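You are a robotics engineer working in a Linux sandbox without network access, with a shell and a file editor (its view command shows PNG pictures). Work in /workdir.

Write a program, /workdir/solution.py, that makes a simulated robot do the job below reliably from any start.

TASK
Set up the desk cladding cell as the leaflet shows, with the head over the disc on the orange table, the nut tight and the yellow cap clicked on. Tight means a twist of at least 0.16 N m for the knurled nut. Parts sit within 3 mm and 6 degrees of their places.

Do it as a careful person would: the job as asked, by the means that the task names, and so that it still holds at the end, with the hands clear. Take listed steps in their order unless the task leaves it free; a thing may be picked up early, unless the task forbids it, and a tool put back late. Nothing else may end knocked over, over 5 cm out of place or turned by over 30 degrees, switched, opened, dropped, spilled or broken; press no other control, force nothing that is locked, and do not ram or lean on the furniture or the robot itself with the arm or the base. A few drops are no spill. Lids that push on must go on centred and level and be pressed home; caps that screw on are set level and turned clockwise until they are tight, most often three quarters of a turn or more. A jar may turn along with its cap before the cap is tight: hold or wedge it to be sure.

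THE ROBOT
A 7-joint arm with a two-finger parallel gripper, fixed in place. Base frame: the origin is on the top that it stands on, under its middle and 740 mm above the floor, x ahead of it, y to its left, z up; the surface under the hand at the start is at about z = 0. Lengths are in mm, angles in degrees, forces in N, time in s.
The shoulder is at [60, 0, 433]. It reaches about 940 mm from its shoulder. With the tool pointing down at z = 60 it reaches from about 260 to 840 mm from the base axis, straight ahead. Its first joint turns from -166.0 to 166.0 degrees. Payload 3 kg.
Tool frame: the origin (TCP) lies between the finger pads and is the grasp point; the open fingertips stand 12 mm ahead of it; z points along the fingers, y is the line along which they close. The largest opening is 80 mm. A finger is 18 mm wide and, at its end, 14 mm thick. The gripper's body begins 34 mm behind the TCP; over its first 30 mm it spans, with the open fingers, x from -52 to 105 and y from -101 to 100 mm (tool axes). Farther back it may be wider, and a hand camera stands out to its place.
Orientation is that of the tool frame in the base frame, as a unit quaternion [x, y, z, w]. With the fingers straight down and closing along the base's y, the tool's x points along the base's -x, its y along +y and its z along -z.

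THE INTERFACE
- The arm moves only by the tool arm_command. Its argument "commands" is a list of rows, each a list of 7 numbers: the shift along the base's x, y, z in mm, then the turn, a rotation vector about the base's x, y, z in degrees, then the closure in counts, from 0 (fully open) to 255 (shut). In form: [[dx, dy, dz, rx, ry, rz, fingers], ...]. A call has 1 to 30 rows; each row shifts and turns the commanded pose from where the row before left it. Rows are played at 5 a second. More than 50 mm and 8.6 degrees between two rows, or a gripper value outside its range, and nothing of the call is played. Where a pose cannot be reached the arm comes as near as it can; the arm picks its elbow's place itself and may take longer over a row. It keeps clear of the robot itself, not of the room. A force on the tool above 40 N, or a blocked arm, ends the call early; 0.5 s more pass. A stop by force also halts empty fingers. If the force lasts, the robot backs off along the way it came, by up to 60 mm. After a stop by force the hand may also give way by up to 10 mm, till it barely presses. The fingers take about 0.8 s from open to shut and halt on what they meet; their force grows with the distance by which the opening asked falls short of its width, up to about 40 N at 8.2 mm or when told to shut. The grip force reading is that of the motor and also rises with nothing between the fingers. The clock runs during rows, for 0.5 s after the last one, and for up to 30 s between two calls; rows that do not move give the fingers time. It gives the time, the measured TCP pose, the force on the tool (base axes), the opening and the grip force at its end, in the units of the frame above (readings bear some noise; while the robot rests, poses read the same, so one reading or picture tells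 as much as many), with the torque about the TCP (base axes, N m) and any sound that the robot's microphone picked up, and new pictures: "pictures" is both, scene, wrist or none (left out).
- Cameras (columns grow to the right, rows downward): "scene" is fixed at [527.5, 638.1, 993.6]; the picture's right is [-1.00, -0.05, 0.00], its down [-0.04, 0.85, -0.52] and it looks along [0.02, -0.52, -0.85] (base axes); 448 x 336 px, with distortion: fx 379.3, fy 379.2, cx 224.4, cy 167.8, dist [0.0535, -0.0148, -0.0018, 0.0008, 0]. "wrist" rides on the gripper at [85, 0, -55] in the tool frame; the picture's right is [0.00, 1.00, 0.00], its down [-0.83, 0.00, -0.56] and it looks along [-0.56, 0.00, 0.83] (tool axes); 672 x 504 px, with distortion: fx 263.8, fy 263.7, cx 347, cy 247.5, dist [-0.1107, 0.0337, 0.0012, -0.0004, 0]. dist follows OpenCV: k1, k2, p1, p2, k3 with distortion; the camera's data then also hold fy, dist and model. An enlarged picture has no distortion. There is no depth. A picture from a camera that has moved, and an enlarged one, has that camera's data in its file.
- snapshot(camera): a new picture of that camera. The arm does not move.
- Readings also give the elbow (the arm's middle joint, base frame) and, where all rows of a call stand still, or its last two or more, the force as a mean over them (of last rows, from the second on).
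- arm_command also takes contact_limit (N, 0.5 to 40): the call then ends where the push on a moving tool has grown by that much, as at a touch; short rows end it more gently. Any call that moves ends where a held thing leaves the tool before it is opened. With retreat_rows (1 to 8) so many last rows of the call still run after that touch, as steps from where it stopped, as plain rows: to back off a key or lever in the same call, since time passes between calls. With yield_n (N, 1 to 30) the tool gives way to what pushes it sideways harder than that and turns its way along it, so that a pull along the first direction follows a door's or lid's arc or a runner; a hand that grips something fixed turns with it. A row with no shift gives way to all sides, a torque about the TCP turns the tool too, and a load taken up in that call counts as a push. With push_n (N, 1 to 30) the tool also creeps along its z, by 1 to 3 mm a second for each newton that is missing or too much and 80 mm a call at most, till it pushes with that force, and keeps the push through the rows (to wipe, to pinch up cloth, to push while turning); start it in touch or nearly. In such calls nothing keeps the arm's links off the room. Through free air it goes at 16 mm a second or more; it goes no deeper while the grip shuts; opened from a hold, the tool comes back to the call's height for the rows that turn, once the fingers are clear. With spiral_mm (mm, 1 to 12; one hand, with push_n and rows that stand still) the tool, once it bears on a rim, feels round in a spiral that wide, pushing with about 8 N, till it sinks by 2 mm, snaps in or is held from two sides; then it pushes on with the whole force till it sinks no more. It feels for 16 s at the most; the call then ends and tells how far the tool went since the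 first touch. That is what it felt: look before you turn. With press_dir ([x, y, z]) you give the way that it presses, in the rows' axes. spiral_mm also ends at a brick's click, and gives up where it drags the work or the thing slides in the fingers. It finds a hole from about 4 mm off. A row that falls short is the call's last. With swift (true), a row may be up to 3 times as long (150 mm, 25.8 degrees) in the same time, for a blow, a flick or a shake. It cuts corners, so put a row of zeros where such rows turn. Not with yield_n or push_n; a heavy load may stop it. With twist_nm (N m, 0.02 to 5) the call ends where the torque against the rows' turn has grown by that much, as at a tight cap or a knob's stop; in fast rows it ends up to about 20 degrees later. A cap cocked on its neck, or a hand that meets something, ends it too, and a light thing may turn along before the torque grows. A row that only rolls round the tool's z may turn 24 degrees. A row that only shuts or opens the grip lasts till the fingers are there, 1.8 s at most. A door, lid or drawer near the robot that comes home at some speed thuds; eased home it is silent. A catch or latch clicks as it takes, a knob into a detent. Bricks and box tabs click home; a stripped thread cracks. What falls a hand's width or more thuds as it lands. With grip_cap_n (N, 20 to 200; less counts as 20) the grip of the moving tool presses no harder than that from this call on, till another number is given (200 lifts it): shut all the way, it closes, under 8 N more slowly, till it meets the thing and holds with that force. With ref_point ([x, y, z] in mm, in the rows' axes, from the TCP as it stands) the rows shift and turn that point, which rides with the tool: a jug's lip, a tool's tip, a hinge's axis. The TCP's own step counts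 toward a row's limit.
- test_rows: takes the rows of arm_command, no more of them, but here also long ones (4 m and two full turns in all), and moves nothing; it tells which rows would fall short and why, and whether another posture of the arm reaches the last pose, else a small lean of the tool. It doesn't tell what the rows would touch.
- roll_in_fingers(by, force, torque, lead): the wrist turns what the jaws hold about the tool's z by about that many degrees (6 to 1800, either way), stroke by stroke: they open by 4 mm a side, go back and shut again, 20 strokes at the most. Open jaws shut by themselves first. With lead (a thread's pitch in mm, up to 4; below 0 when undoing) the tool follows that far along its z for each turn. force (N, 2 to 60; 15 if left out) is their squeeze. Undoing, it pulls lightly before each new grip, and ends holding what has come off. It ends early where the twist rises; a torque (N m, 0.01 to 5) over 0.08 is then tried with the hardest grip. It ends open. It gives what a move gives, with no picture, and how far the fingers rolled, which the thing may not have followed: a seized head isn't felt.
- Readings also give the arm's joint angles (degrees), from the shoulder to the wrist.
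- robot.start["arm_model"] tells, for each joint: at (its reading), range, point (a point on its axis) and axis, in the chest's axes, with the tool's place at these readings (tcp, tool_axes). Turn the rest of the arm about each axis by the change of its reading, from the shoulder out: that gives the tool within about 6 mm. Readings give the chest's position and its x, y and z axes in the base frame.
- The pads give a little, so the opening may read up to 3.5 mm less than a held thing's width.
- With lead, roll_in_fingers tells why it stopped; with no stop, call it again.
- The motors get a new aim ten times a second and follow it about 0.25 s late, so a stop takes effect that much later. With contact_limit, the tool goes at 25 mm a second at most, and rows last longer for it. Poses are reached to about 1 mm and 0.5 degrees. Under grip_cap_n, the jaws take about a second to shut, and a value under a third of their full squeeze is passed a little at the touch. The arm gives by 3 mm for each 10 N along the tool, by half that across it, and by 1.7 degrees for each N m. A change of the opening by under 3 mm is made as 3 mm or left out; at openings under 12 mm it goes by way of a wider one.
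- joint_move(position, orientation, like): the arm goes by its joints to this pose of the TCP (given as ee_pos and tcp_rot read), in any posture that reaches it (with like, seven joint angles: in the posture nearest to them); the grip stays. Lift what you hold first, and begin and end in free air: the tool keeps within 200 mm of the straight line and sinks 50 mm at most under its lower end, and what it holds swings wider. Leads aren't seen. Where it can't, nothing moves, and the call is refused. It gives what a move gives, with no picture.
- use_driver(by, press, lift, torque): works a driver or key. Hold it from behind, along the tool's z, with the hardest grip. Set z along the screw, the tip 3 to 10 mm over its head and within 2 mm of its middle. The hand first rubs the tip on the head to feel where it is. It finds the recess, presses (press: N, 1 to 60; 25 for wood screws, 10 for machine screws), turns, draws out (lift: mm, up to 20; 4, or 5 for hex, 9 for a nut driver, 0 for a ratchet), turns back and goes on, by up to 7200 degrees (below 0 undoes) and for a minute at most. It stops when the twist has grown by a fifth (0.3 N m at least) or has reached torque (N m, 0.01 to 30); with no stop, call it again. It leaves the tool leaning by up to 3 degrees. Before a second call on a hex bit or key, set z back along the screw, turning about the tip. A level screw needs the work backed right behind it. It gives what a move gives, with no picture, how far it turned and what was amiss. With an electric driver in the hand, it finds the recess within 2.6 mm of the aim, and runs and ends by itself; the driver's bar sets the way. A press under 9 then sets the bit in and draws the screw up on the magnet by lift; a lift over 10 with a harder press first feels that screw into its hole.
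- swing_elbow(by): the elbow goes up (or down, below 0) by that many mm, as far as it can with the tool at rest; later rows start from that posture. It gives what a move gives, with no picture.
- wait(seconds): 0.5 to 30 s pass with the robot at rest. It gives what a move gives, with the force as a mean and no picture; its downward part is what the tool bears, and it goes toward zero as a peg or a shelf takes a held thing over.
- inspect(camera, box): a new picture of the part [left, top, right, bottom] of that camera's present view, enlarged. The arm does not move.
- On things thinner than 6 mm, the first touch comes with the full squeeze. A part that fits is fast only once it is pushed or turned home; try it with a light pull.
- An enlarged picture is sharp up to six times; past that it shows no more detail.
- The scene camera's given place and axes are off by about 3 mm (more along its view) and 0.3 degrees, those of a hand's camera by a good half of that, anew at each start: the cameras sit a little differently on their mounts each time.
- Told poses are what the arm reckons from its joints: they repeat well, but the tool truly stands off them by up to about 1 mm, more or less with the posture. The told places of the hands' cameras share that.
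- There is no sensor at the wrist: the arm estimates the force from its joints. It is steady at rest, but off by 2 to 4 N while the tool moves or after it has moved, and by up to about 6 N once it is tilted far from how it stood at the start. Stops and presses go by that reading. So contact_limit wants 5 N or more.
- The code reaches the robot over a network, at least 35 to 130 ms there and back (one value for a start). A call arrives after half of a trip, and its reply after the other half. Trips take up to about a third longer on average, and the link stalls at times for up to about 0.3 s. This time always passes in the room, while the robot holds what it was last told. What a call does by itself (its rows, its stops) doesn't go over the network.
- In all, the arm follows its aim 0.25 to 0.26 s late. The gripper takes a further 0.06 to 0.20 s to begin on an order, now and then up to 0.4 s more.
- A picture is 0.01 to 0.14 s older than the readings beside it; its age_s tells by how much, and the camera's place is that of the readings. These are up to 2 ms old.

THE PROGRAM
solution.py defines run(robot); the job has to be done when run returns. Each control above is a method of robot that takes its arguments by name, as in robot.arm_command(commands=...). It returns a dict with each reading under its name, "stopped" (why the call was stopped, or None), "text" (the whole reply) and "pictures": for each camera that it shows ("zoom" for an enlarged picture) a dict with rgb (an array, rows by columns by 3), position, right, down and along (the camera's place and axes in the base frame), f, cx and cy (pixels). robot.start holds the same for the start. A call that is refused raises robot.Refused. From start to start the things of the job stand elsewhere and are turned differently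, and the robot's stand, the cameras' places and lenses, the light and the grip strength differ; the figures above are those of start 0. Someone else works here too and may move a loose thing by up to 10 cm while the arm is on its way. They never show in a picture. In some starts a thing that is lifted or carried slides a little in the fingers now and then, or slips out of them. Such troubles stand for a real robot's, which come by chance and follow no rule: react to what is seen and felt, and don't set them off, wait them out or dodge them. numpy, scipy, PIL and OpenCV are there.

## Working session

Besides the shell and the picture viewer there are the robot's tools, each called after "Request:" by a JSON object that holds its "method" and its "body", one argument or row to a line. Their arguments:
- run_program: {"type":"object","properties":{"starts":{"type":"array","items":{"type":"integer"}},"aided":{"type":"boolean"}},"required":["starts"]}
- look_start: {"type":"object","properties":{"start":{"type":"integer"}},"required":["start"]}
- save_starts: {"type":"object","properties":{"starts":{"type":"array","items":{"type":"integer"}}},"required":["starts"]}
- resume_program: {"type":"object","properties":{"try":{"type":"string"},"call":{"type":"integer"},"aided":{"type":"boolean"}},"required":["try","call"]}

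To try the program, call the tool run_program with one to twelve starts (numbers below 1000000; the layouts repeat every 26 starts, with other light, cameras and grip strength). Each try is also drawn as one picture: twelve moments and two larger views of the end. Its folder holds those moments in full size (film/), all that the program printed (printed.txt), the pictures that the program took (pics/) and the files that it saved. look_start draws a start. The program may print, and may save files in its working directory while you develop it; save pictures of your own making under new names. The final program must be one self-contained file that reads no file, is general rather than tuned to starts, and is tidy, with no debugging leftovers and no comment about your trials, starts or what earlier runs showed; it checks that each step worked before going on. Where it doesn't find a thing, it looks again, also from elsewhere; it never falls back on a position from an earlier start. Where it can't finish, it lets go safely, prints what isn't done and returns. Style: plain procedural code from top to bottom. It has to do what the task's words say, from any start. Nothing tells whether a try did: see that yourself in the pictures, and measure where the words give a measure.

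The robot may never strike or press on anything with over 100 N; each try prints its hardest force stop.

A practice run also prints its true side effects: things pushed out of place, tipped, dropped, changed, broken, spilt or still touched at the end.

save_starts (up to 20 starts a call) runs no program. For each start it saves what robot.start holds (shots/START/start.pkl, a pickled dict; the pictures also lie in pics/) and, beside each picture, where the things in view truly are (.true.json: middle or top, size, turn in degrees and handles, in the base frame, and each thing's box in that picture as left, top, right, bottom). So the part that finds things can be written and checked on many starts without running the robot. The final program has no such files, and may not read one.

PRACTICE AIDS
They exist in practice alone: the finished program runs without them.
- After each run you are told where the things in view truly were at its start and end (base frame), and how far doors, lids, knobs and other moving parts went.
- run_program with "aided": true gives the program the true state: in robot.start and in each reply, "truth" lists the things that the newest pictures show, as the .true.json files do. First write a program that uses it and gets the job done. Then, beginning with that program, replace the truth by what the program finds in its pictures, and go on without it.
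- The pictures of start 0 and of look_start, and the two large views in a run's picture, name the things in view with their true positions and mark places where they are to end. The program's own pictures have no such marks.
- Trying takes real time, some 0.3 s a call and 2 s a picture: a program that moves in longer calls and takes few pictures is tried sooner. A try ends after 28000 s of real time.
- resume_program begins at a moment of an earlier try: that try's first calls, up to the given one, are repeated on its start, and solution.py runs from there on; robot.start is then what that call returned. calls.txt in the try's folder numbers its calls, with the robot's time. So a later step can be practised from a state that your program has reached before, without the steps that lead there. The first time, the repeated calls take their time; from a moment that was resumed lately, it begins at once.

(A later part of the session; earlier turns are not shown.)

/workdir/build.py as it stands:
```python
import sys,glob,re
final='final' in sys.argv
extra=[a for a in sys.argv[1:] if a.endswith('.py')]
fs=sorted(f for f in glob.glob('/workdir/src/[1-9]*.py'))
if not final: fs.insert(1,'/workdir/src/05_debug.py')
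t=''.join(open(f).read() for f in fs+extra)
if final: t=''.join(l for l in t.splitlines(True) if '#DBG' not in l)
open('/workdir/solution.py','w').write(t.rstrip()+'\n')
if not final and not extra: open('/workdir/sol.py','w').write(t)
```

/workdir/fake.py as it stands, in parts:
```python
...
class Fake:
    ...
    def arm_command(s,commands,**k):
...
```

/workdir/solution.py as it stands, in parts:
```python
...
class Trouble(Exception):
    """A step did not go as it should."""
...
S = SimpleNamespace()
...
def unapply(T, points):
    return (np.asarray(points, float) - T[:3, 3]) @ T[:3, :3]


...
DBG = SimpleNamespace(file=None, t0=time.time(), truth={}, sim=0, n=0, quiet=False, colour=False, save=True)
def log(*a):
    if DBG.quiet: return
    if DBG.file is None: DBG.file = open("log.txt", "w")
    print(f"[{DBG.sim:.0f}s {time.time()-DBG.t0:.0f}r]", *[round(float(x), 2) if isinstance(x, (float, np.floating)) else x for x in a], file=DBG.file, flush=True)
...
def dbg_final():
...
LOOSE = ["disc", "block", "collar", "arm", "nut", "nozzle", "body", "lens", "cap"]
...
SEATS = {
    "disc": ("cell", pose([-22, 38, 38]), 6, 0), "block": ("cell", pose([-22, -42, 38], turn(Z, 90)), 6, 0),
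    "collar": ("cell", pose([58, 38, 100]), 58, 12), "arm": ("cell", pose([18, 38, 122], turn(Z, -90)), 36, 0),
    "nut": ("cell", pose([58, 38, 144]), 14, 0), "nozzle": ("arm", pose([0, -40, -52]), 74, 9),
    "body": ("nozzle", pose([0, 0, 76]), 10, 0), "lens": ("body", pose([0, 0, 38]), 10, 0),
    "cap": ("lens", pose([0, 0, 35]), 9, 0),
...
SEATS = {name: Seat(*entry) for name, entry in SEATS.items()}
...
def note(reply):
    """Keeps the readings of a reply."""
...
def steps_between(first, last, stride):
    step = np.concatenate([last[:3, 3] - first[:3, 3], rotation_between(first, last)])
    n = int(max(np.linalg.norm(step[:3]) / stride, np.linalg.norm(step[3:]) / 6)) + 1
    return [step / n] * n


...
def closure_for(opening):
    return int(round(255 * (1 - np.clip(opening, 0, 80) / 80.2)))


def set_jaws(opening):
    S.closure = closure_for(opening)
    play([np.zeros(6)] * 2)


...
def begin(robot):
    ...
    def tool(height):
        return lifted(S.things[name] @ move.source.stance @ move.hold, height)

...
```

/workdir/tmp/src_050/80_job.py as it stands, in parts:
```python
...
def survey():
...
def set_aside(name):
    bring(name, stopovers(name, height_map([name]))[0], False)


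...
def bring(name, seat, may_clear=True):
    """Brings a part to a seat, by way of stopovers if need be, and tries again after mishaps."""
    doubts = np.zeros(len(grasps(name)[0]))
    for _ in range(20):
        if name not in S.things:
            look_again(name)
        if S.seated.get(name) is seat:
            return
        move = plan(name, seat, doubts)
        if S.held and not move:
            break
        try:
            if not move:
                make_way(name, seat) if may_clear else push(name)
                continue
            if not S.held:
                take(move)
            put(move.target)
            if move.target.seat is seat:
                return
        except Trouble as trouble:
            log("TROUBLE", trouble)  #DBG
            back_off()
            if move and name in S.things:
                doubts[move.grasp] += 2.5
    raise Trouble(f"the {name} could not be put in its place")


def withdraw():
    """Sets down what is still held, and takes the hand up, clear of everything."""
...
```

```bash
cd /workdir && cat > tmp/drops5.py <<'E'


_by_joints, _take, _travel = by_joints, take, travel
DBG.dropped, DBG.budget = {}, None
def travel(tool, joints, ground):
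    if S.held in LOOSE and DBG.rng.random() < (0.42, 0.15, 0)[min(DBG.dropped.get(S.held, 0), 2)]:
        whole = np.linalg.norm((tool - S.tool)[:3, 3]) * 1.15
        DBG.budget = DBG.rng.uniform(10, min(whole, 150) if DBG.rng.random() < 0.55 else whole)
    else:
        DBG.budget = None
    _travel(tool, joints, ground)
    DBG.budget = None
def by_joints(tool, joints, halvings=3):
    way = (tool - S.tool)[:3, 3]; d = np.linalg.norm(way)
    if DBG.budget is not None and S.held:
        if DBG.budget < d:
            DBG.dropped[S.held] = DBG.dropped.get(S.held, 0) + 1
            share = DBG.budget / d; DBG.budget = None
            steps = steps_between(S.aim, tool, 30); k = max(1, int(len(steps) * share)); wide = closure_for(S.opening + 5)
            rows = [[*r, 255 if i < k - 2 else wide] for i, r in enumerate(steps[:k + 1])][:27] + [[0] * 6 + [wide]] * 3
            reply = note(S.robot.arm_command(commands=rows[:30])); S.aim = S.tool
            log("FORCED DROP", S.held, S.tool[:3, 3], "cell", unapply(S.things["cell"], S.tool[:3, 3]), reply.get("heard"))
            set_jaws(0)
            raise Trouble(f"the {S.held} slipped in the fingers")
        DBG.budget -= d
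    return _by_joints(tool, joints, halvings)
def run(robot):
    begin(robot)
    DBG.rng = np.random.default_rng(int(abs(robot.start["ee_pos"][0] * 1000 + robot.start["ee_pos"][1] * 10)))
    try:
        survey()
        for name in LOOSE:
            if name == "arm":
                for other in filter(hemmed_in_later, LOOSE[4:]):
                    with suppress(Trouble):
                        set_aside(other)
            bring(name, SEATS[name])
    except (Trouble, ValueError, robot.Refused) as trouble:
        log(__import__("traceback").format_exc())
        print("Gave up:", trouble)
    withdraw()
    dbg_final()
    print("Not done:", [name for name in LOOSE if S.seated.get(name) is not SEATS[name]], DBG.dropped)
E
sed -i 's/    for _ in range(20):\n        if name not in S.things/XX/' src/80_job.py; python3 build.py tmp/drops5.py; python3 - <<'E'
t=open('/workdir/solution.py').read()
t=t.replace("    for _ in range(20):\n        if name not in S.things:","    for _ in range(10):\n        if name not in S.things:")
open('/workdir/solution.py','w').write(t)
E
grep -c "range(10):" solution.py
```

```text
1
```

Request:
{"method": "run_program", "body": {
  "starts": [390,391,392,393,396,397,399,400,403,406,409,412],
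  "aided": true
}}

```text
start 390: the program ran to its end; ended at 882 s after 475 calls; force stops 0; side effects: none; picture: runs/050_start390/film.png
truly, at the start (base frame, mm): workpiece disc middle [571.0, 159.0, 9.0], turned 64.0 degrees; small die block middle [788.0, 310.0, 12.0], turned 57.0 degrees; height collar middle [670.0, -110.0, 11.0], turned 56.0 degrees; head arm middle [667.0, 284.0, 11.0], turned 40.0 degrees; powder nozzle middle [588.0, -25.0, 43.0], turned -173.0 degrees; head body middle [483.0, 335.0, 24.0], turned 131.0 degrees; lens barrel middle [663.0, 83.0, 26.0], turned -135.0 degrees; green screen panel middle [277.0, -182.0, 69.0], turned -45.0 degrees; green screen panel middle [238.0, -222.0, 69.0], turned -45.0 degrees; green screen panel middle [317.0, -143.0, 69.0], turned -45.0 degrees; gold spatter guard middle [356.0, -103.0, 32.0], turned -45.0 degrees; knurled nut middle [580.0, 247.0, 8.0], turned -36.0 degrees; yellow dust cap middle [368.0, 295.0, 8.0], turned 176.0 degrees
truly, at the end (base frame, mm): workpiece disc middle [478.0, 70.0, 47.0], turned 130.0 degrees; small die block middle [422.0, 14.0, 50.0], turned -135.0 degrees; height collar middle [534.0, 14.0, 111.0], turned -159.0 degrees; head arm middle [506.0, 42.0, 132.0], turned -135.0 degrees; powder nozzle middle [479.0, 70.0, 111.0], turned 168.0 degrees; head body middle [478.0, 70.0, 168.0], turned 143.0 degrees; lens barrel middle [478.0, 71.0, 204.0], turned 32.0 degrees; green screen panel middle [277.0, -182.0, 69.0], turned -45.0 degrees; green screen panel middle [238.0, -222.0, 69.0], turned -45.0 degrees; green screen panel middle [317.0, -143.0, 69.0], turned -45.0 degrees; gold spatter guard middle [356.0, -103.0,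 32.0], turned -45.0 degrees; knurled nut middle [535.0, 14.0, 152.0], turned -62.0 degrees; yellow dust cap middle [478.0, 71.0, 226.0], turned 126.0 degrees
Not done: [] {'disc': 1, 'block': 1, 'arm': 1, 'body': 1, 'lens': 2}

start 391: the program ran to its end; ended at 814 s after 393 calls; force stops 0; side effects: none; picture: runs/050_start391/film.png
truly, at the start (base frame, mm): workpiece disc middle [106.0, 526.0, 9.0], turned 58.0 degrees; small die block middle [166.0, 404.0, 12.0], turned -18.0 degrees; height collar middle [271.0, 735.0, 11.0], turned -81.0 degrees; head arm middle [259.0, 460.0, 11.0], turned -162.0 degrees; powder nozzle middle [462.0, 307.0, 43.0], turned 43.0 degrees; head body middle [476.0, 436.0, 24.0], turned -37.0 degrees; lens barrel middle [380.0, 694.0, 22.0], turned -90.0 degrees; green screen panel middle [325.0, -33.0, 69.0], turned 0.0 degrees; green screen panel middle [325.0, -89.0, 69.0], turned 0.0 degrees; green screen panel middle [325.0, 23.0, 69.0], turned 0.0 degrees; gold spatter guard middle [325.0, 79.0, 32.0], turned 0.0 degrees; knurled nut middle [339.0, 474.0, 8.0], turned 155.0 degrees; yellow dust cap middle [305.0, 619.0, 8.0], turned -91.0 degrees
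truly, at the end (base frame, mm): workpiece disc middle [288.0, 288.0, 47.0], turned -12.0 degrees; small die block middle [288.0, 208.0, 50.0], turned -90.0 degrees; height collar middle [368.0, 287.0, 111.0], turned 151.0 degrees; head arm middle [328.0, 288.0, 132.0], turned -90.0 degrees; powder nozzle middle [289.0, 288.0, 111.0], turned 147.0 degrees; head body middle [288.0, 288.0, 168.0], turned -141.0 degrees; lens barrel middle [288.0, 288.0, 204.0], turned 23.0 degrees; green screen panel middle [325.0, -33.0, 69.0], turned 0.0 degrees; green screen panel middle [325.0, -89.0, 69.0], turned 0.0 degrees; green screen panel middle [325.0, 23.0, 69.0], turned 0.0 degrees; gold spatter guard middle [325.0, 79.0, 32.0], turned 0.0 degrees; knurled nut middle [368.0, 288.0, 152.0], turned 80.0 degrees; yellow dust cap middle [287.0, 288.0, 226.0], turned 6.0 degrees
Not done: [] {'disc': 1, 'body': 1, 'lens': 1}

start 392: the program ran to its end; ended at 825 s after 388 calls; force stops 0; side effects: none; picture: runs/050_start392/film.png
truly, at the start (base frame, mm): workpiece disc middle [402.0, -166.0, 9.0], turned -6.0 degrees; small die block middle [574.0, -287.0, 12.0], turned 97.0 degrees; height collar middle [693.0, -389.0, 11.0], turned -151.0 degrees; head arm middle [692.0, -130.0, 11.0], turned 156.0 degrees; powder nozzle middle [498.0, -250.0, 43.0], turned 4.0 degrees; head body middle [565.0, -487.0, 24.0], turned -104.0 degrees; lens barrel middle [437.0, -319.0, 22.0], turned -7.0 degrees; green screen panel middle [-33.0, -325.0, 69.0], turned -90.0 degrees; green screen panel middle [-89.0, -325.0, 69.0], turned -90.0 degrees; green screen panel middle [23.0, -325.0, 69.0], turned -90.0 degrees; gold spatter guard middle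 [79.0, -325.0, 32.0], turned -90.0 degrees; knurled nut middle [648.0, -251.0, 8.0], turned 144.0 degrees; yellow dust cap middle [550.0, -158.0, 8.0], turned 143.0 degrees
truly, at the end (base frame, mm): workpiece disc middle [288.0, -288.0, 47.0], turned -22.0 degrees; small die block middle [208.0, -288.0, 50.0], turned -180.0 degrees; height collar middle [288.0, -368.0, 111.0], turned -180.0 degrees; head arm middle [288.0, -328.0, 132.0], turned 180.0 degrees; powder nozzle middle [288.0, -289.0, 112.0], turned 14.0 degrees; head body middle [288.0, -289.0, 169.0], turned -106.0 degrees; lens barrel middle [288.0, -288.0, 205.0], turned 101.0 degrees; green screen panel middle [-33.0, -325.0, 69.0], turned -90.0 degrees; green screen panel middle [-89.0, -325.0, 69.0], turned -90.0 degrees; green screen panel middle [23.0, -325.0, 69.0], turned -90.0 degrees; gold spatter guard middle [79.0, -325.0, 32.0], turned -90.0 degrees; knurled nut middle [288.0, -368.0, 152.0], turned -109.0 degrees; yellow dust cap middle [288.0, -288.0, 227.0], turned -1.0 degrees
Not done: [] {'nozzle': 2, 'cap': 1}

start 393: the program ran to its end; ended at 1808 s after 795 calls; force stops 0; side effects: none; picture: runs/050_start393/film.png
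truly, at the start (base frame, mm): workpiece disc middle [555.0, -174.0, 9.0], turned -176.0 degrees; small die block middle [667.0, -84.0, 12.0], turned -57.0 degrees; height collar middle [731.0, -162.0, 11.0], turned -32.0 degrees; head arm middle [428.0, -120.0, 11.0], turned -93.0 degrees; powder nozzle middle [539.0, -283.0, 43.0], turned -115.0 degrees; head body middle [328.0, -430.0, 24.0], turned 70.0 degrees; lens barrel middle [867.0, -267.0, 22.0], turned -162.0 degrees; green screen panel middle [117.0, -275.0, 69.0], turned -90.0 degrees; green screen panel middle [61.0, -275.0, 69.0], turned -90.0 degrees; green screen panel middle [173.0, -275.0, 69.0], turned -90.0 degrees; gold spatter guard middle [229.0, -275.0, 32.0], turned -90.0 degrees; knurled nut middle [717.0, -251.0, 8.0], turned -90.0 degrees; yellow dust cap middle [653.0, -233.0, 8.0], turned 71.0 degrees
truly, at the end (base frame, mm): workpiece disc middle [439.0, -238.0, 47.0], turned -8.0 degrees; small die block middle [358.0, -238.0, 50.0], turned 0.0 degrees; height collar middle [437.0, -318.0, 111.0], turned 44.0 degrees; head arm middle [438.0, -278.0, 132.0], turned 180.0 degrees; powder nozzle middle [438.0, -239.0, 111.0], turned -46.0 degrees; head body middle [438.0, -238.0, 168.0], turned 158.0 degrees; lens barrel middle [439.0, -237.0, 204.0], turned -125.0 degrees; green screen panel middle [117.0, -275.0, 69.0], turned -90.0 degrees; green screen panel middle [61.0, -275.0, 69.0], turned -90.0 degrees; green screen panel middle [173.0, -275.0, 69.0], turned -90.0 degrees; gold spatter guard middle [229.0, -275.0, 32.0], turned -90.0 degrees; knurled nut middle [438.0, -318.0, 152.0], turned -107.0 degrees; yellow dust cap middle [439.0, -236.0, 226.0], turned -156.0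 degrees
Not done: [] {'disc': 2, 'block': 1, 'collar': 1, 'nut': 1, 'nozzle': 1, 'body': 1, 'lens': 1}

start 396: the program ran to its end; ended at 588 s after 284 calls; force stops 0; side effects: none; picture: runs/050_start396/film.png
truly, at the start (base frame, mm): workpiece disc middle [670.0, 390.0, 9.0], turned -69.0 degrees; small die block middle [747.0, 307.0, 12.0], turned -121.0 degrees; height collar middle [330.0, 83.0, 11.0], turned -53.0 degrees; head arm middle [664.0, -21.0, 11.0], turned 144.0 degrees; powder nozzle middle [537.0, 261.0, 43.0], turned 109.0 degrees; head body middle [554.0, -137.0, 24.0], turned -102.0 degrees; lens barrel middle [620.0, 155.0, 22.0], turned 166.0 degrees; green screen panel middle [313.0, -147.0, 69.0], turned -45.0 degrees; green screen panel middle [273.0, -187.0, 69.0], turned -45.0 degrees; green screen panel middle [352.0, -107.0, 69.0], turned -45.0 degrees; gold spatter guard middle [392.0, -68.0, 32.0], turned -45.0 degrees; knurled nut middle [572.0, 194.0, 8.0], turned 10.0 degrees; yellow dust cap middle [713.0, 249.0, 8.0], turned -38.0 degrees
truly, at the end (base frame, mm): workpiece disc middle [514.0, 107.0, 47.0], turned -87.0 degrees; small die block middle [457.0, 50.0, 50.0], turned -135.0 degrees; height collar middle [487.0, -17.0, 19.0], turned 106.0 degrees; head arm middle [664.0, -21.0, 11.0], turned 144.0 degrees; powder nozzle middle [537.0, 261.0, 43.0], turned 109.0 degrees; head body middle [554.0, -137.0, 24.0], turned -102.0 degrees; lens barrel middle [620.0, 155.0, 22.0], turned 166.0 degrees; green screen panel middle [313.0, -147.0, 69.0], turned -45.0 degrees; green screen panel middle [273.0, -187.0, 69.0], turned -45.0 degrees; green screen panel middle [352.0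, -107.0, 69.0], turned -45.0 degrees; gold spatter guard middle [392.0, -68.0, 32.0], turned -45.0 degrees; knurled nut middle [572.0, 194.0, 8.0], turned 10.0 degrees; yellow dust cap middle [713.0, 249.0, 8.0], turned -38.0 degrees
Gave up: the collar is nowhere to be seen
Not done: ['collar', 'arm', 'nut', 'nozzle', 'body', 'lens', 'cap'] {'collar': 2}

start 397: the program ran to its end; ended at 1215 s after 579 calls; force stops 0; side effects: none; picture: runs/050_start397/film.png
truly, at the start (base frame, mm): workpiece disc middle [395.0, 308.0, 9.0], turned -160.0 degrees; small die block middle [285.0, 51.0, 12.0], turned -67.0 degrees; height collar middle [271.0, 240.0, 11.0], turned 69.0 degrees; head arm middle [39.0, 431.0, 11.0], turned -105.0 degrees; powder nozzle middle [120.0, 273.0, 43.0], turned -131.0 degrees; head body middle [406.0, 138.0, 24.0], turned 43.0 degrees; lens barrel middle [369.0, 467.0, 22.0], turned 67.0 degrees; green screen panel middle [833.0, 325.0, 69.0], turned 90.0 degrees; green screen panel middle [889.0, 325.0, 69.0], turned 90.0 degrees; green screen panel middle [777.0, 325.0, 69.0], turned 90.0 degrees; gold spatter guard middle [721.0, 325.0, 32.0], turned 90.0 degrees; knurled nut middle [194.0, 307.0, 8.0], turned -24.0 degrees; yellow dust cap middle [144.0, 438.0, 8.0], turned 173.0 degrees; leaflet middle [282.0, 626.0, 133.0], turned 3.0 degrees
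truly, at the end (base frame, mm): workpiece disc middle [512.0, 288.0, 47.0], turned 44.0 degrees; small die block middle [592.0, 289.0, 50.0], turned 0.0 degrees; height collar middle [512.0, 369.0, 111.0], turned -76.0 degrees; head arm middle [512.0, 328.0, 132.0], turned 1.0 degrees; powder nozzle middle [513.0, 289.0, 111.0], turned 46.0 degrees; head body middle [512.0, 289.0, 168.0], turned 46.0 degrees; lens barrel middle [513.0, 289.0, 204.0], turned -127.0 degrees; green screen panel middle [833.0, 325.0, 69.0], turned 90.0 degrees; green screen panel middle [889.0, 325.0, 69.0], turned 90.0 degrees; green screen panel middle [777.0, 325.0, 69.0], turned 90.0 degrees; gold spatter guard middle [721.0, 325.0, 32.0], turned 90.0 degrees; knurled nut middle [512.0, 368.0, 152.0], turned -50.0 degrees; yellow dust cap middle [513.0, 288.0, 226.0], turned 136.0 degrees
Not done: [] {'collar': 1, 'nut': 1, 'nozzle': 1, 'body': 2}

start 399: the program ran to its end; ended at 936 s after 448 calls; force stops 0; side effects: none; picture: runs/050_start399/film.png
truly, at the start (base frame, mm): workpiece disc middle [247.0, 453.0, 9.0], turned -1.0 degrees; small die block middle [71.0, 638.0, 12.0], turned 1.0 degrees; height collar middle [414.0, 254.0, 11.0], turned -125.0 degrees; head arm middle [300.0, 765.0, 11.0], turned 132.0 degrees; powder nozzle middle [146.0, 407.0, 43.0], turned -18.0 degrees; head body middle [426.0, 547.0, 24.0], turned 28.0 degrees; lens barrel middle [141.0, 642.0, 22.0], turned -53.0 degrees; green screen panel middle [275.0, 17.0, 69.0], turned 0.0 degrees; green screen panel middle [275.0, -39.0, 69.0], turned 0.0 degrees; green screen panel middle [275.0, 73.0, 69.0], turned 0.0 degrees; gold spatter guard middle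 [275.0, 129.0, 32.0], turned 0.0 degrees; knurled nut middle [196.0, 571.0, 8.0], turned -72.0 degrees; yellow dust cap middle [107.0, 401.0, 8.0], turned -48.0 degrees
truly, at the end (base frame, mm): workpiece disc middle [238.0, 339.0, 47.0], turned -97.0 degrees; small die block middle [238.0, 258.0, 50.0], turned 90.0 degrees; height collar middle [318.0, 338.0, 111.0], turned 153.0 degrees; head arm middle [278.0, 338.0, 132.0], turned -90.0 degrees; powder nozzle middle [239.0, 338.0, 111.0], turned 30.0 degrees; head body middle [238.0, 338.0, 168.0], turned -77.0 degrees; lens barrel middle [237.0, 338.0, 204.0], turned -172.0 degrees; green screen panel middle [275.0, 17.0, 69.0], turned 0.0 degrees; green screen panel middle [275.0, -39.0, 69.0], turned 0.0 degrees; green screen panel middle [275.0, 73.0, 69.0], turned 0.0 degrees; gold spatter guard middle [275.0, 129.0, 32.0], turned 0.0 degrees; knurled nut middle [318.0, 338.0, 152.0], turned 71.0 degrees; yellow dust cap middle [237.0, 338.0, 226.0], turned -36.0 degrees
Not done: [] {'arm': 1, 'nut': 2}

start 400: the program ran to its end; ended at 738 s after 368 calls; force stops 0; side effects: none; picture: runs/050_start400/film.png
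truly, at the start (base frame, mm): workpiece disc middle [397.0, 470.0, 9.0], turned -131.0 degrees; small die block middle [568.0, 486.0, 12.0], turned -95.0 degrees; height collar middle [142.0, 379.0, 11.0], turned 36.0 degrees; head arm middle [266.0, 313.0, 11.0], turned 69.0 degrees; powder nozzle middle [392.0, 180.0, 43.0], turned -88.0 degrees; head body middle [68.0, 337.0, 24.0], turned 100.0 degrees; lens barrel middle [478.0, 142.0, 22.0], turned -113.0 degrees; green screen panel middle [833.0, 325.0, 69.0], turned 90.0 degrees; green screen panel middle [889.0, 325.0, 69.0], turned 90.0 degrees; green screen panel middle [777.0, 325.0, 69.0], turned 90.0 degrees; gold spatter guard middle [721.0, 325.0, 32.0], turned 90.0 degrees; knurled nut middle [389.0, 76.0, 8.0], turned 69.0 degrees; yellow dust cap middle [253.0, 234.0, 8.0], turned -37.0 degrees; leaflet middle [243.0, 631.0, 133.0], turned 1.0 degrees
truly, at the end (base frame, mm): workpiece disc middle [512.0, 287.0, 47.0], turned 87.0 degrees; small die block middle [592.0, 288.0, 50.0], turned 0.0 degrees; height collar middle [512.0, 368.0, 111.0], turned 140.0 degrees; head arm middle [512.0, 328.0, 132.0], turned 0.0 degrees; powder nozzle middle [512.0, 289.0, 111.0], turned -91.0 degrees; head body middle [512.0, 288.0, 168.0], turned 54.0 degrees; lens barrel middle [512.0, 287.0, 204.0], turned 96.0 degrees; green screen panel middle [833.0, 325.0, 69.0], turned 90.0 degrees; green screen panel middle [889.0, 325.0, 69.0], turned 90.0 degrees; green screen panel middle [777.0, 325.0, 69.0], turned 90.0 degrees; gold spatter guard middle [721.0, 325.0, 32.0], turned 90.0 degrees; knurled nut middle [512.0, 368.0, 152.0], turned -52.0 degrees; yellow dust cap middle [512.0, 286.0,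 226.0], turned -132.0 degrees
Not done: [] {'disc': 1, 'arm': 1}

start 403: the program ran to its end; ended at 1341 s after 613 calls; force stops 0; side effects: none; picture: runs/050_start403/film.png
truly, at the start (base frame, mm): workpiece disc middle [168.0, 755.0, 9.0], turned -117.0 degrees; small die block middle [458.0, 407.0, 12.0], turned -14.0 degrees; height collar middle [152.0, 492.0, 11.0], turned -75.0 degrees; head arm middle [325.0, 646.0, 11.0], turned 14.0 degrees; powder nozzle middle [470.0, 502.0, 43.0], turned -16.0 degrees; head body middle [245.0, 574.0, 24.0], turned 95.0 degrees; lens barrel middle [313.0, 503.0, 22.0], turned 74.0 degrees; green screen panel middle [325.0, 67.0, 69.0], turned 0.0 degrees; green screen panel middle [325.0, 11.0, 69.0], turned 0.0 degrees; green screen panel middle [325.0, 123.0, 69.0], turned 0.0 degrees; gold spatter guard middle [325.0, 179.0, 32.0], turned 0.0 degrees; knurled nut middle [329.0, 779.0, 8.0], turned 178.0 degrees; yellow dust cap middle [403.0, 722.0, 8.0], turned 88.0 degrees
truly, at the end (base frame, mm): workpiece disc middle [288.0, 388.0, 47.0], turned 63.0 degrees; small die block middle [288.0, 308.0, 50.0], turned -91.0 degrees; head arm middle [328.0, 388.0, 132.0], turned -90.0 degrees; powder nozzle middle [289.0, 389.0, 111.0], turned -135.0 degrees; head body middle [288.0, 388.0, 168.0], turned -45.0 degrees; lens barrel middle [288.0, 389.0, 204.0], turned -158.0 degrees; green screen panel middle [325.0, 67.0, 69.0], turned 0.0 degrees; green screen panel middle [325.0, 11.0, 69.0], turned 0.0 degrees; green screen panel middle [325.0, 123.0, 69.0], turned 0.0 degrees; gold spatter guard middle [325.0, 179.0, 32.0], turned 0.0 degrees; knurled nut middle [368.0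, 388.0, 152.0], turned 104.0 degrees; yellow dust cap middle [288.0, 389.0, 226.0], turned -79.0 degrees
Not done: [] {'block': 1, 'arm': 1, 'nut': 1, 'body': 1, 'lens': 1, 'cap': 1}

start 406: the program ran to its end; ended at 478 s after 264 calls; force stops 0; side effects: cell nut on the floor; picture: runs/050_start406/film.png
truly, at the start (base frame, mm): workpiece disc middle [460.0, 217.0, 9.0], turned 89.0 degrees; small die block middle [555.0, 186.0, 12.0], turned -58.0 degrees; height collar middle [809.0, 266.0, 11.0], turned -167.0 degrees; head arm middle [598.0, 342.0, 11.0], turned 105.0 degrees; powder nozzle middle [603.0, 104.0, 43.0], turned 85.0 degrees; head body middle [577.0, -129.0, 24.0], turned -32.0 degrees; lens barrel middle [667.0, 241.0, 22.0], turned -111.0 degrees; green screen panel middle [242.0, -218.0, 69.0], turned -45.0 degrees; green screen panel middle [202.0, -257.0, 69.0], turned -45.0 degrees; green screen panel middle [281.0, -178.0, 69.0], turned -45.0 degrees; gold spatter guard middle [321.0, -139.0, 32.0], turned -45.0 degrees; knurled nut middle [325.0, 126.0, 8.0], turned -154.0 degrees; yellow dust cap middle [831.0, 156.0, 8.0], turned -149.0 degrees; leaflet middle [873.0, -4.0, 133.0], turned -137.0 degrees
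truly, at the end (base frame, mm): workpiece disc middle [443.0, 35.0, 47.0], turned -15.0 degrees; small die block middle [386.0, -22.0, 50.0], turned 45.0 degrees; head arm middle [471.0, 7.0, 132.0], turned -135.0 degrees; powder nozzle middle [603.0, 104.0, 43.0], turned 85.0 degrees; head body middle [577.0, -129.0, 24.0], turned -32.0 degrees; lens barrel middle [667.0, 241.0, 22.0], turned -111.0 degrees; green screen panel middle [242.0, -218.0, 69.0], turned -45.0 degrees; green screen panel middle [202.0, -257.0, 69.0], turned -45.0 degrees; green screen panel middle [281.0, -178.0, 69.0], turned -45.0 degrees; gold spatter guard middle [321.0, -139.0, 32.0], turned -45.0 degrees; yellow dust cap middle [831.0, 156.0, 8.0], turned -149.0 degrees
Gave up: the nut is nowhere to be seen
Not done: ['nut', 'nozzle', 'body', 'lens', 'cap'] {'block': 1, 'nut': 1}

start 409: the program ran to its end; ended at 655 s after 295 calls; force stops 0; side effects: none; picture: runs/050_start409/film.png
truly, at the start (base frame, mm): workpiece disc middle [420.0, 580.0, 9.0], turned -30.0 degrees; small die block middle [283.0, 306.0, 12.0], turned -112.0 degrees; height collar middle [76.0, 309.0, 11.0], turned 97.0 degrees; head arm middle [282.0, 480.0, 11.0], turned -10.0 degrees; powder nozzle middle [476.0, 336.0, 43.0], turned 1.0 degrees; head body middle [193.0, 339.0, 24.0], turned -61.0 degrees; lens barrel middle [111.0, 400.0, 22.0], turned -65.0 degrees; green screen panel middle [325.0, -133.0, 69.0], turned 0.0 degrees; green screen panel middle [325.0, -189.0, 69.0], turned 0.0 degrees; green screen panel middle [325.0, -77.0, 69.0], turned 0.0 degrees; gold spatter guard middle [325.0, -21.0, 32.0], turned 0.0 degrees; knurled nut middle [160.0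, 597.0, 8.0], turned 151.0 degrees; yellow dust cap middle [494.0, 352.0, 8.0], turned -131.0 degrees
truly, at the end (base frame, mm): workpiece disc middle [289.0, 188.0, 47.0], turned -106.0 degrees; small die block middle [288.0, 108.0, 50.0], turned -90.0 degrees; height collar middle [368.0, 188.0, 111.0], turned 17.0 degrees; head arm middle [328.0, 188.0, 132.0], turned -90.0 degrees; powder nozzle middle [289.0, 188.0, 111.0], turned 15.0 degrees; head body middle [288.0, 188.0, 168.0], turned -75.0 degrees; lens barrel middle [287.0, 188.0, 204.0], turned -97.0 degrees; green screen panel middle [325.0, -133.0, 69.0], turned 0.0 degrees; green screen panel middle [325.0, -189.0, 69.0], turned 0.0 degrees; green screen panel middle [325.0, -77.0, 69.0], turned 0.0 degrees; gold spatter guard middle [325.0, -21.0, 32.0], turned 0.0 degrees; knurled nut middle [368.0, 188.0, 152.0], turned 42.0 degrees; yellow dust cap middle [287.0, 188.0, 226.0], turned 63.0 degrees
Not done: [] {'arm': 1}

start 412: the program ran to its end; ended at 790 s after 379 calls; force stops 0; side effects: none; picture: runs/050_start412/film.png
truly, at the start (base frame, mm): workpiece disc middle [541.0, 157.0, 9.0], turned 5.0 degrees; small die block middle [388.0, 56.0, 12.0], turned -23.0 degrees; height collar middle [205.0, 186.0, 11.0], turned -148.0 degrees; head arm middle [283.0, 293.0, 11.0], turned 86.0 degrees; powder nozzle middle [131.0, 391.0, 43.0], turned 85.0 degrees; head body middle [254.0, 490.0, 24.0], turned 104.0 degrees; lens barrel middle [516.0, 481.0, 22.0], turned -127.0 degrees; green screen panel middle [833.0, 325.0, 69.0], turned 90.0 degrees; green screen panel middle [889.0, 325.0, 69.0], turned 90.0 degrees; green screen panel middle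 [777.0, 325.0, 69.0], turned 90.0 degrees; gold spatter guard middle [721.0, 325.0, 32.0], turned 90.0 degrees; knurled nut middle [251.0, 65.0, 8.0], turned 30.0 degrees; yellow dust cap middle [421.0, 475.0, 8.0], turned -14.0 degrees
truly, at the end (base frame, mm): workpiece disc middle [512.0, 288.0, 47.0], turned 14.0 degrees; small die block middle [592.0, 289.0, 50.0], turned 180.0 degrees; height collar middle [512.0, 369.0, 111.0], turned 165.0 degrees; head arm middle [512.0, 328.0, 132.0], turned 0.0 degrees; powder nozzle middle [512.0, 289.0, 111.0], turned -66.0 degrees; head body middle [513.0, 288.0, 168.0], turned -156.0 degrees; lens barrel middle [512.0, 288.0, 204.0], turned -43.0 degrees; green screen panel middle [833.0, 325.0, 69.0], turned 90.0 degrees; green screen panel middle [889.0, 325.0, 69.0], turned 90.0 degrees; green screen panel middle [777.0, 325.0, 69.0], turned 90.0 degrees; gold spatter guard middle [721.0, 325.0, 32.0], turned 90.0 degrees; knurled nut middle [512.0, 368.0, 152.0], turned 135.0 degrees; yellow dust cap middle [512.0, 287.0, 226.0], turned 65.0 degrees
Not done: [] {'arm': 1, 'nozzle': 1}
```

```bash
cd /workdir; python3 lg.py '050_start396' 'plan|TROUBLE|found|drag|push|FORCED|closer|novelties|guess collar' | awk '/plan collar/{f=1} f' | cut -c1-250 | head -50; sed -n 133,260p src/50_fitting.py
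```

```text
130 plan collar to cell final cost 1.58 0.94 0.64 grip [0. 0. 19.] leans [0 0] askew [0 0] drop 6.4
146 FORCED DROP collar [328.6 85.3 107.1] cell [-137.86 -107.04 107.11] None
148 TROUBLE the collar slipped in the fingers
177 guess collar [331.53 83.39 10.84] 0.55 89.24 TRUE-EST [0.5 -0.4 0.2] tilt 0/0.1
177 plan collar to cell final cost 1.55 0.91 0.64 grip [0. 0. 19.] leans [0 0] askew [0 0] drop 6.4
201 FORCED DROP collar [545.4 53.4 218.7] cell [38.28 23.32 218.71] thud
202 TROUBLE the collar slipped in the fingers
212 closer collar [569.73 49.89 110.99] views 48 3 [(0.47 7)]
212 found collar [635.1 25.28 18.45] TRUE-EST [-148.1 -42.3 0.5] tilt 0/81.4
212 plan collar to cell final cost 4.9 2.4 2.5 grip [0. 0. 14.] leans [31 50] askew [0 0] drop 0.08
247 TROUBLE the collar lies a little differently
250 plan collar to cell final cost 3.48 0.99 2.49 grip [0. 0. 19.] leans [28 50] askew [0 0] drop 0.0
261 TROUBLE the fingers did not get hold of the collar
272 closer collar [569.73 49.89 110.99] views 57 3 []
306 guess collar [825.95 -157.28 16.02] 0.6 46.27 TRUE-EST [-338.9 140.3 3.] tilt 0/100.8
306 novelties [(array([492. -19.]) 0.494) (array([530. 85.]) 0.121) (array([348. 69.]) 0.09) (array([382. -219.]) 0.05) (array([458. -129.]) 0.031) (array([628. 57.]) 0.03)]
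319 closer collar [491.71 -19.37 20.] views 66 3 []
328 closer collar [529.71 84.63 20.] views 69 3 []
338 closer collar [825.95 -157.28 16.02] views 72 3 []
352 closer collar [701.88 88.68 16.16] views 75 3 []
364 guess collar [651.56 -68.01 17.] 0.62 46.32 TRUE-EST [-164.6 51. 2.] tilt 0/90.8
373 closer collar [651.56 -68.01 17.] views 79 3 []
388 closer collar [710.37 -25.41 17.] views 82 3 [(0.61 74)]
388 found collar [782.69 8.57 19.06] TRUE-EST [-295.7 -25.6 -0.1] tilt 0/103.2
388 TROUBLE there is no way to take the collar
444 novelties [(array([492. -19.]) 0.49) (array([534. 87.]) 0.112) (array([352. 75.]) 0.087) (array([636. 61.]) 0.024) (array([598. 17.]) 0.022) (array([534. 191.]) 0.017)]
455 closer collar [491.71 -19.37 20.] views 91 3 []
459 guess collar [832.59 -158.68 17.] 0.68 67.3 TRUE-EST [-345.6 141.7 2.] tilt 0/81.7
468 closer collar [832.59 -158.68 17.] views 95 3 []
483 closer collar [720.32 -11.07 17.] views 98 3 []
491 guess collar [545.76 -149.61 17.] 0.49 8.63 TRUE-EST [-58.8 132.6 2.] tilt 0/100.9
499 closer collar [545.76 -149.61 17.] views 102 3 []
512 guess collar [618.1 143.29 17.] 0.48 4.18 TRUE-EST [-131.1 -160.3 2.] tilt 0/74.2
522 closer collar [618.1 143.29 17.] views 106 3 []

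def colour_fits(name, T, views):
    """Whether the views show the part's colour where it would stand."""
    shape, colours = SHAPES[name], []
    surface = skin(shape, 4)[np.abs(distance(shape, skin(shape, 4))) < 0.2]
    for view in views:
        points = apply(T, surface[~hidden(shape, surface, unapply(T, view.T[:3, 3]))])
        points = points[in_sight(view, name, points)]
        if len(points):
            colours.append(np.log(sample(view.soft, project(view, points)) / view.level))
    return bool(colours) and has_colour(name, np.median(np.concatenate(colours), 0))


def register(views, name, doubt):
    """Corrects the pose of views from the scene's camera by a thing whose own pose is known."""
    place, span, results = S.things[name], np.arange(-3 * doubt, 3.1 * doubt, 0.75), []
    for seen in [place] + scan(name, place, views, views[0].T, [span, span, 0, 0, 0, 0]):
        T = place @ np.linalg.inv(seen) @ views[0].T
        shifted = [SimpleNamespace(**{**vars(view), "T": T, "slack": 0}) for view in views]
        result = fit(name, place, shifted, [0.01] * 6, 2, slack=0.01, mount_doubt=doubt)
        T = T @ nudge(result.mount_error)
        shift = np.linalg.norm((unapply(T, place[:3, 3]) - unapply(views[0].T, place[:3, 3]))[:2])
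        results.append((result.share - 0.03 * shift / doubt, T))
    merit, T = max(results, key=lambda result: result[0])
    log("register", name, merit, unapply(T, S.things[name][:3, 3]) - unapply(views[0].T, S.things[name][:3, 3]), [round(float(r[0]), 2) for r in results])  #DBG
    if merit > 0.38:
        for view in views:
            view.T = T


# ---------------------------------------------------------------- searching

def resting(name, rotation, spot=(0, 0)):
    """The pose of a part that lies on the desk, turned so, with its middle over a spot."""
    centre = rotation @ middle(SHAPES[name])
    return pose([spot[0] - centre[0], spot[1] - centre[1], -(skin(SHAPES[name], 2) @ rotation[2]).min()], rotation)


def upended(name, T):
    return T @ about(middle(SHAPES[name]), [0, 0, 0, 0, 180, 0])


def uncovered(view, without):
    """The view, with a mask of the pixels in which no known thing stands."""
    mask = np.pad(np.ones(np.subtract(view.rgb.shape[:2], 8), np.float32), 4)
    solids = {name: (SHAPES[name], T) for name, T in S.things.items() if name not in without}
    for shape, T in {**solids, **view.in_front}.values():
        for piece in shape:
            points = apply(T, skin((piece[:-1] + (False,),), 12))
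            points = points[unapply(view.T, points)[:, 2] > 0.3 * np.linalg.norm(points - view.T[:3, 3], axis=1)]
            if len(points):
                cv2.fillConvexPoly(mask, cv2.convexHull(project(view, points).astype(np.int32)), 0)
    return SimpleNamespace(**{**vars(view), "mask": cv2.erode(mask, np.ones((7, 7)))})


def level_grid(spot, spread, height):
    span = np.arange(-spread, spread, 2.0)
    return np.stack(np.broadcast_arrays(spot[0] + span, spot[1] + span[:, None], height), -1)


def peaks(scores, least, apart):
    """The indices of the local maxima of a grid of scores, the highest first."""
    tops = np.argwhere((scores > least) & (scores == cv2.dilate(scores, np.ones((apart, apart)))))
    return sorted(map(tuple, tops), key=lambda top: -scores[top])


def edge_map(views, places):
    """The edges that the views show on a level grid of places, as complex numbers."""
    total, weights = 0, 1e-6
    for view in views:
        pixels, rays = project(view, places), unit(view.T[:3, 3] - places)
        blur = 0.7 * view.f / (view.T[2, 3] - places[0, 0, 2])
        flat = np.log(sample(cv2.GaussianBlur(view.soft, (0, 0), blur), pixels))
        field = ((cv2.Scharr(flat, -1, 0, 1) - 1j * cv2.Scharr(flat, -1, 1, 0)) ** 2).sum(2) / 32 ** 2
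        weight = sample(view.mask, pixels)[..., 0] * (rays @ view.T[:3, 2] < 0) * rays[..., 2] ** 10
        total, weights = total + weight * field / (np.abs(field) + 0.06 ** 2), weights + weight
    return gaussian_filter(total / weights, 0.6).astype(np.complex64)


def likely_poses(name, stance, views, spot, spread):
    """Scores and poses round a spot at which the upper edges of a thing in this stance match the views, the best first."""
    points, directions = edges(SHAPES[name], unapply(stance, Z * 1e5), 1.5)
    points, directions = apply(stance, points), directions @ stance[:3, :3].T
    level = np.abs(directions[:, 2]) < 0.75
    height = np.percentile(points[level, 2], 55, method="nearest")
    keep = level & (np.abs(points[:, 2] - height) < 14)
    points, directions = points[keep] @ [1, 1j, 0], directions[keep] @ [1, 1j, 0]
    places = level_grid(spot, spread, height)
    spectrum = fft2(edge_map(views, places))
    standing = name in ROUND and abs(stance[2, 2]) > 0.99
    yaws = np.linspace(0, 360, 1 if standing else 24 + int(np.abs(points).max()), endpoint=False)
    scores = []
    for spin in np.exp(1j * np.radians(yaws)):
        pattern, at = np.zeros(spectrum.shape, np.complex64), np.round(points * spin / 2)
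        np.add.at(pattern, (at.imag.astype(int), at.real.astype(int)), (directions * spin) ** 2 / len(points))
        scores.append(ifft2(spectrum * fft2(pattern).conj()).real)
    best, which = np.max(scores, 0), np.argmax(scores, 0)
    return [(best[top] * len(points) ** 0.3, pose(places[top] * [1, 1, 0], turn(Z, yaws[which[top]])) @ stance)
            for top in peaks(best, 0.2, 7)[:30]]


def novelties(views, earlier, spot, spread):
    """Places at which the views show edges that earlier views from the same poses did not, the plainest first."""
    places, gain = level_grid(spot, spread, 20), 0
    for view, old in zip(views, earlier):
        view = uncovered(view, FIXED)
        now, then = (edge_map([SimpleNamespace(**{**vars(one), "mask": view.mask})], places) for one in (view, old))
        gain = np.maximum(gain, gaussian_filter(np.maximum(np.minimum(np.abs(now - then), np.abs(now)) - 0.25, 0), 6))
    DBG.gain = gain  #DBG
    log("novelties", [(places[top][:2].round(), round(float(gain[top]), 3)) for top in peaks(gain, 0.01, 25)[:6]])  #DBG
    return [places[top] for top in peaks(gain, 0.12, 25)]


def clashes(name, T):
    """Whether a part in this pose would lie well within the desk or another thing."""
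    points = apply(T, skin(SHAPES[name], 8))
    return points[:, 2].min() < -4 or any((distance(SHAPES[other], unapply(place, points)) < -3).mean() > 0.2
                                          for other, place in S.things.items() if other not in (name, S.held))


def settle(name, guess, views, masked):
    """The best fit near a rough guess. It has to hold both with and without the edges of other things."""
    lean, centre = 0.3 if abs(guess[2, 2]) > 0.99 else 5, apply(guess, middle(SHAPES[name]))

    def refined(T):
        return fit(name, T, masked, [8, 8, lean if len(views) > 1 else 0.3, lean, lean, 8], 5, slack=0.7)

    best = refined(guess)
```

```bash
cd /workdir && python3 build.py final && wc -l solution.py && grep -n -i "dbg\|debug" solution.py | head; python3 -m py_compile solution.py && echo ok; wc -l src/*
```

```text
1913 solution.py
ok
    48 src/05_debug.py
   203 src/10_geometry.py
   134 src/20_things.py
   314 src/30_arm.py
   101 src/40_pictures.py
   378 src/50_fitting.py
   238 src/60_planning.py
   339 src/70_handling.py
   244 src/80_job.py
  1999 total
```

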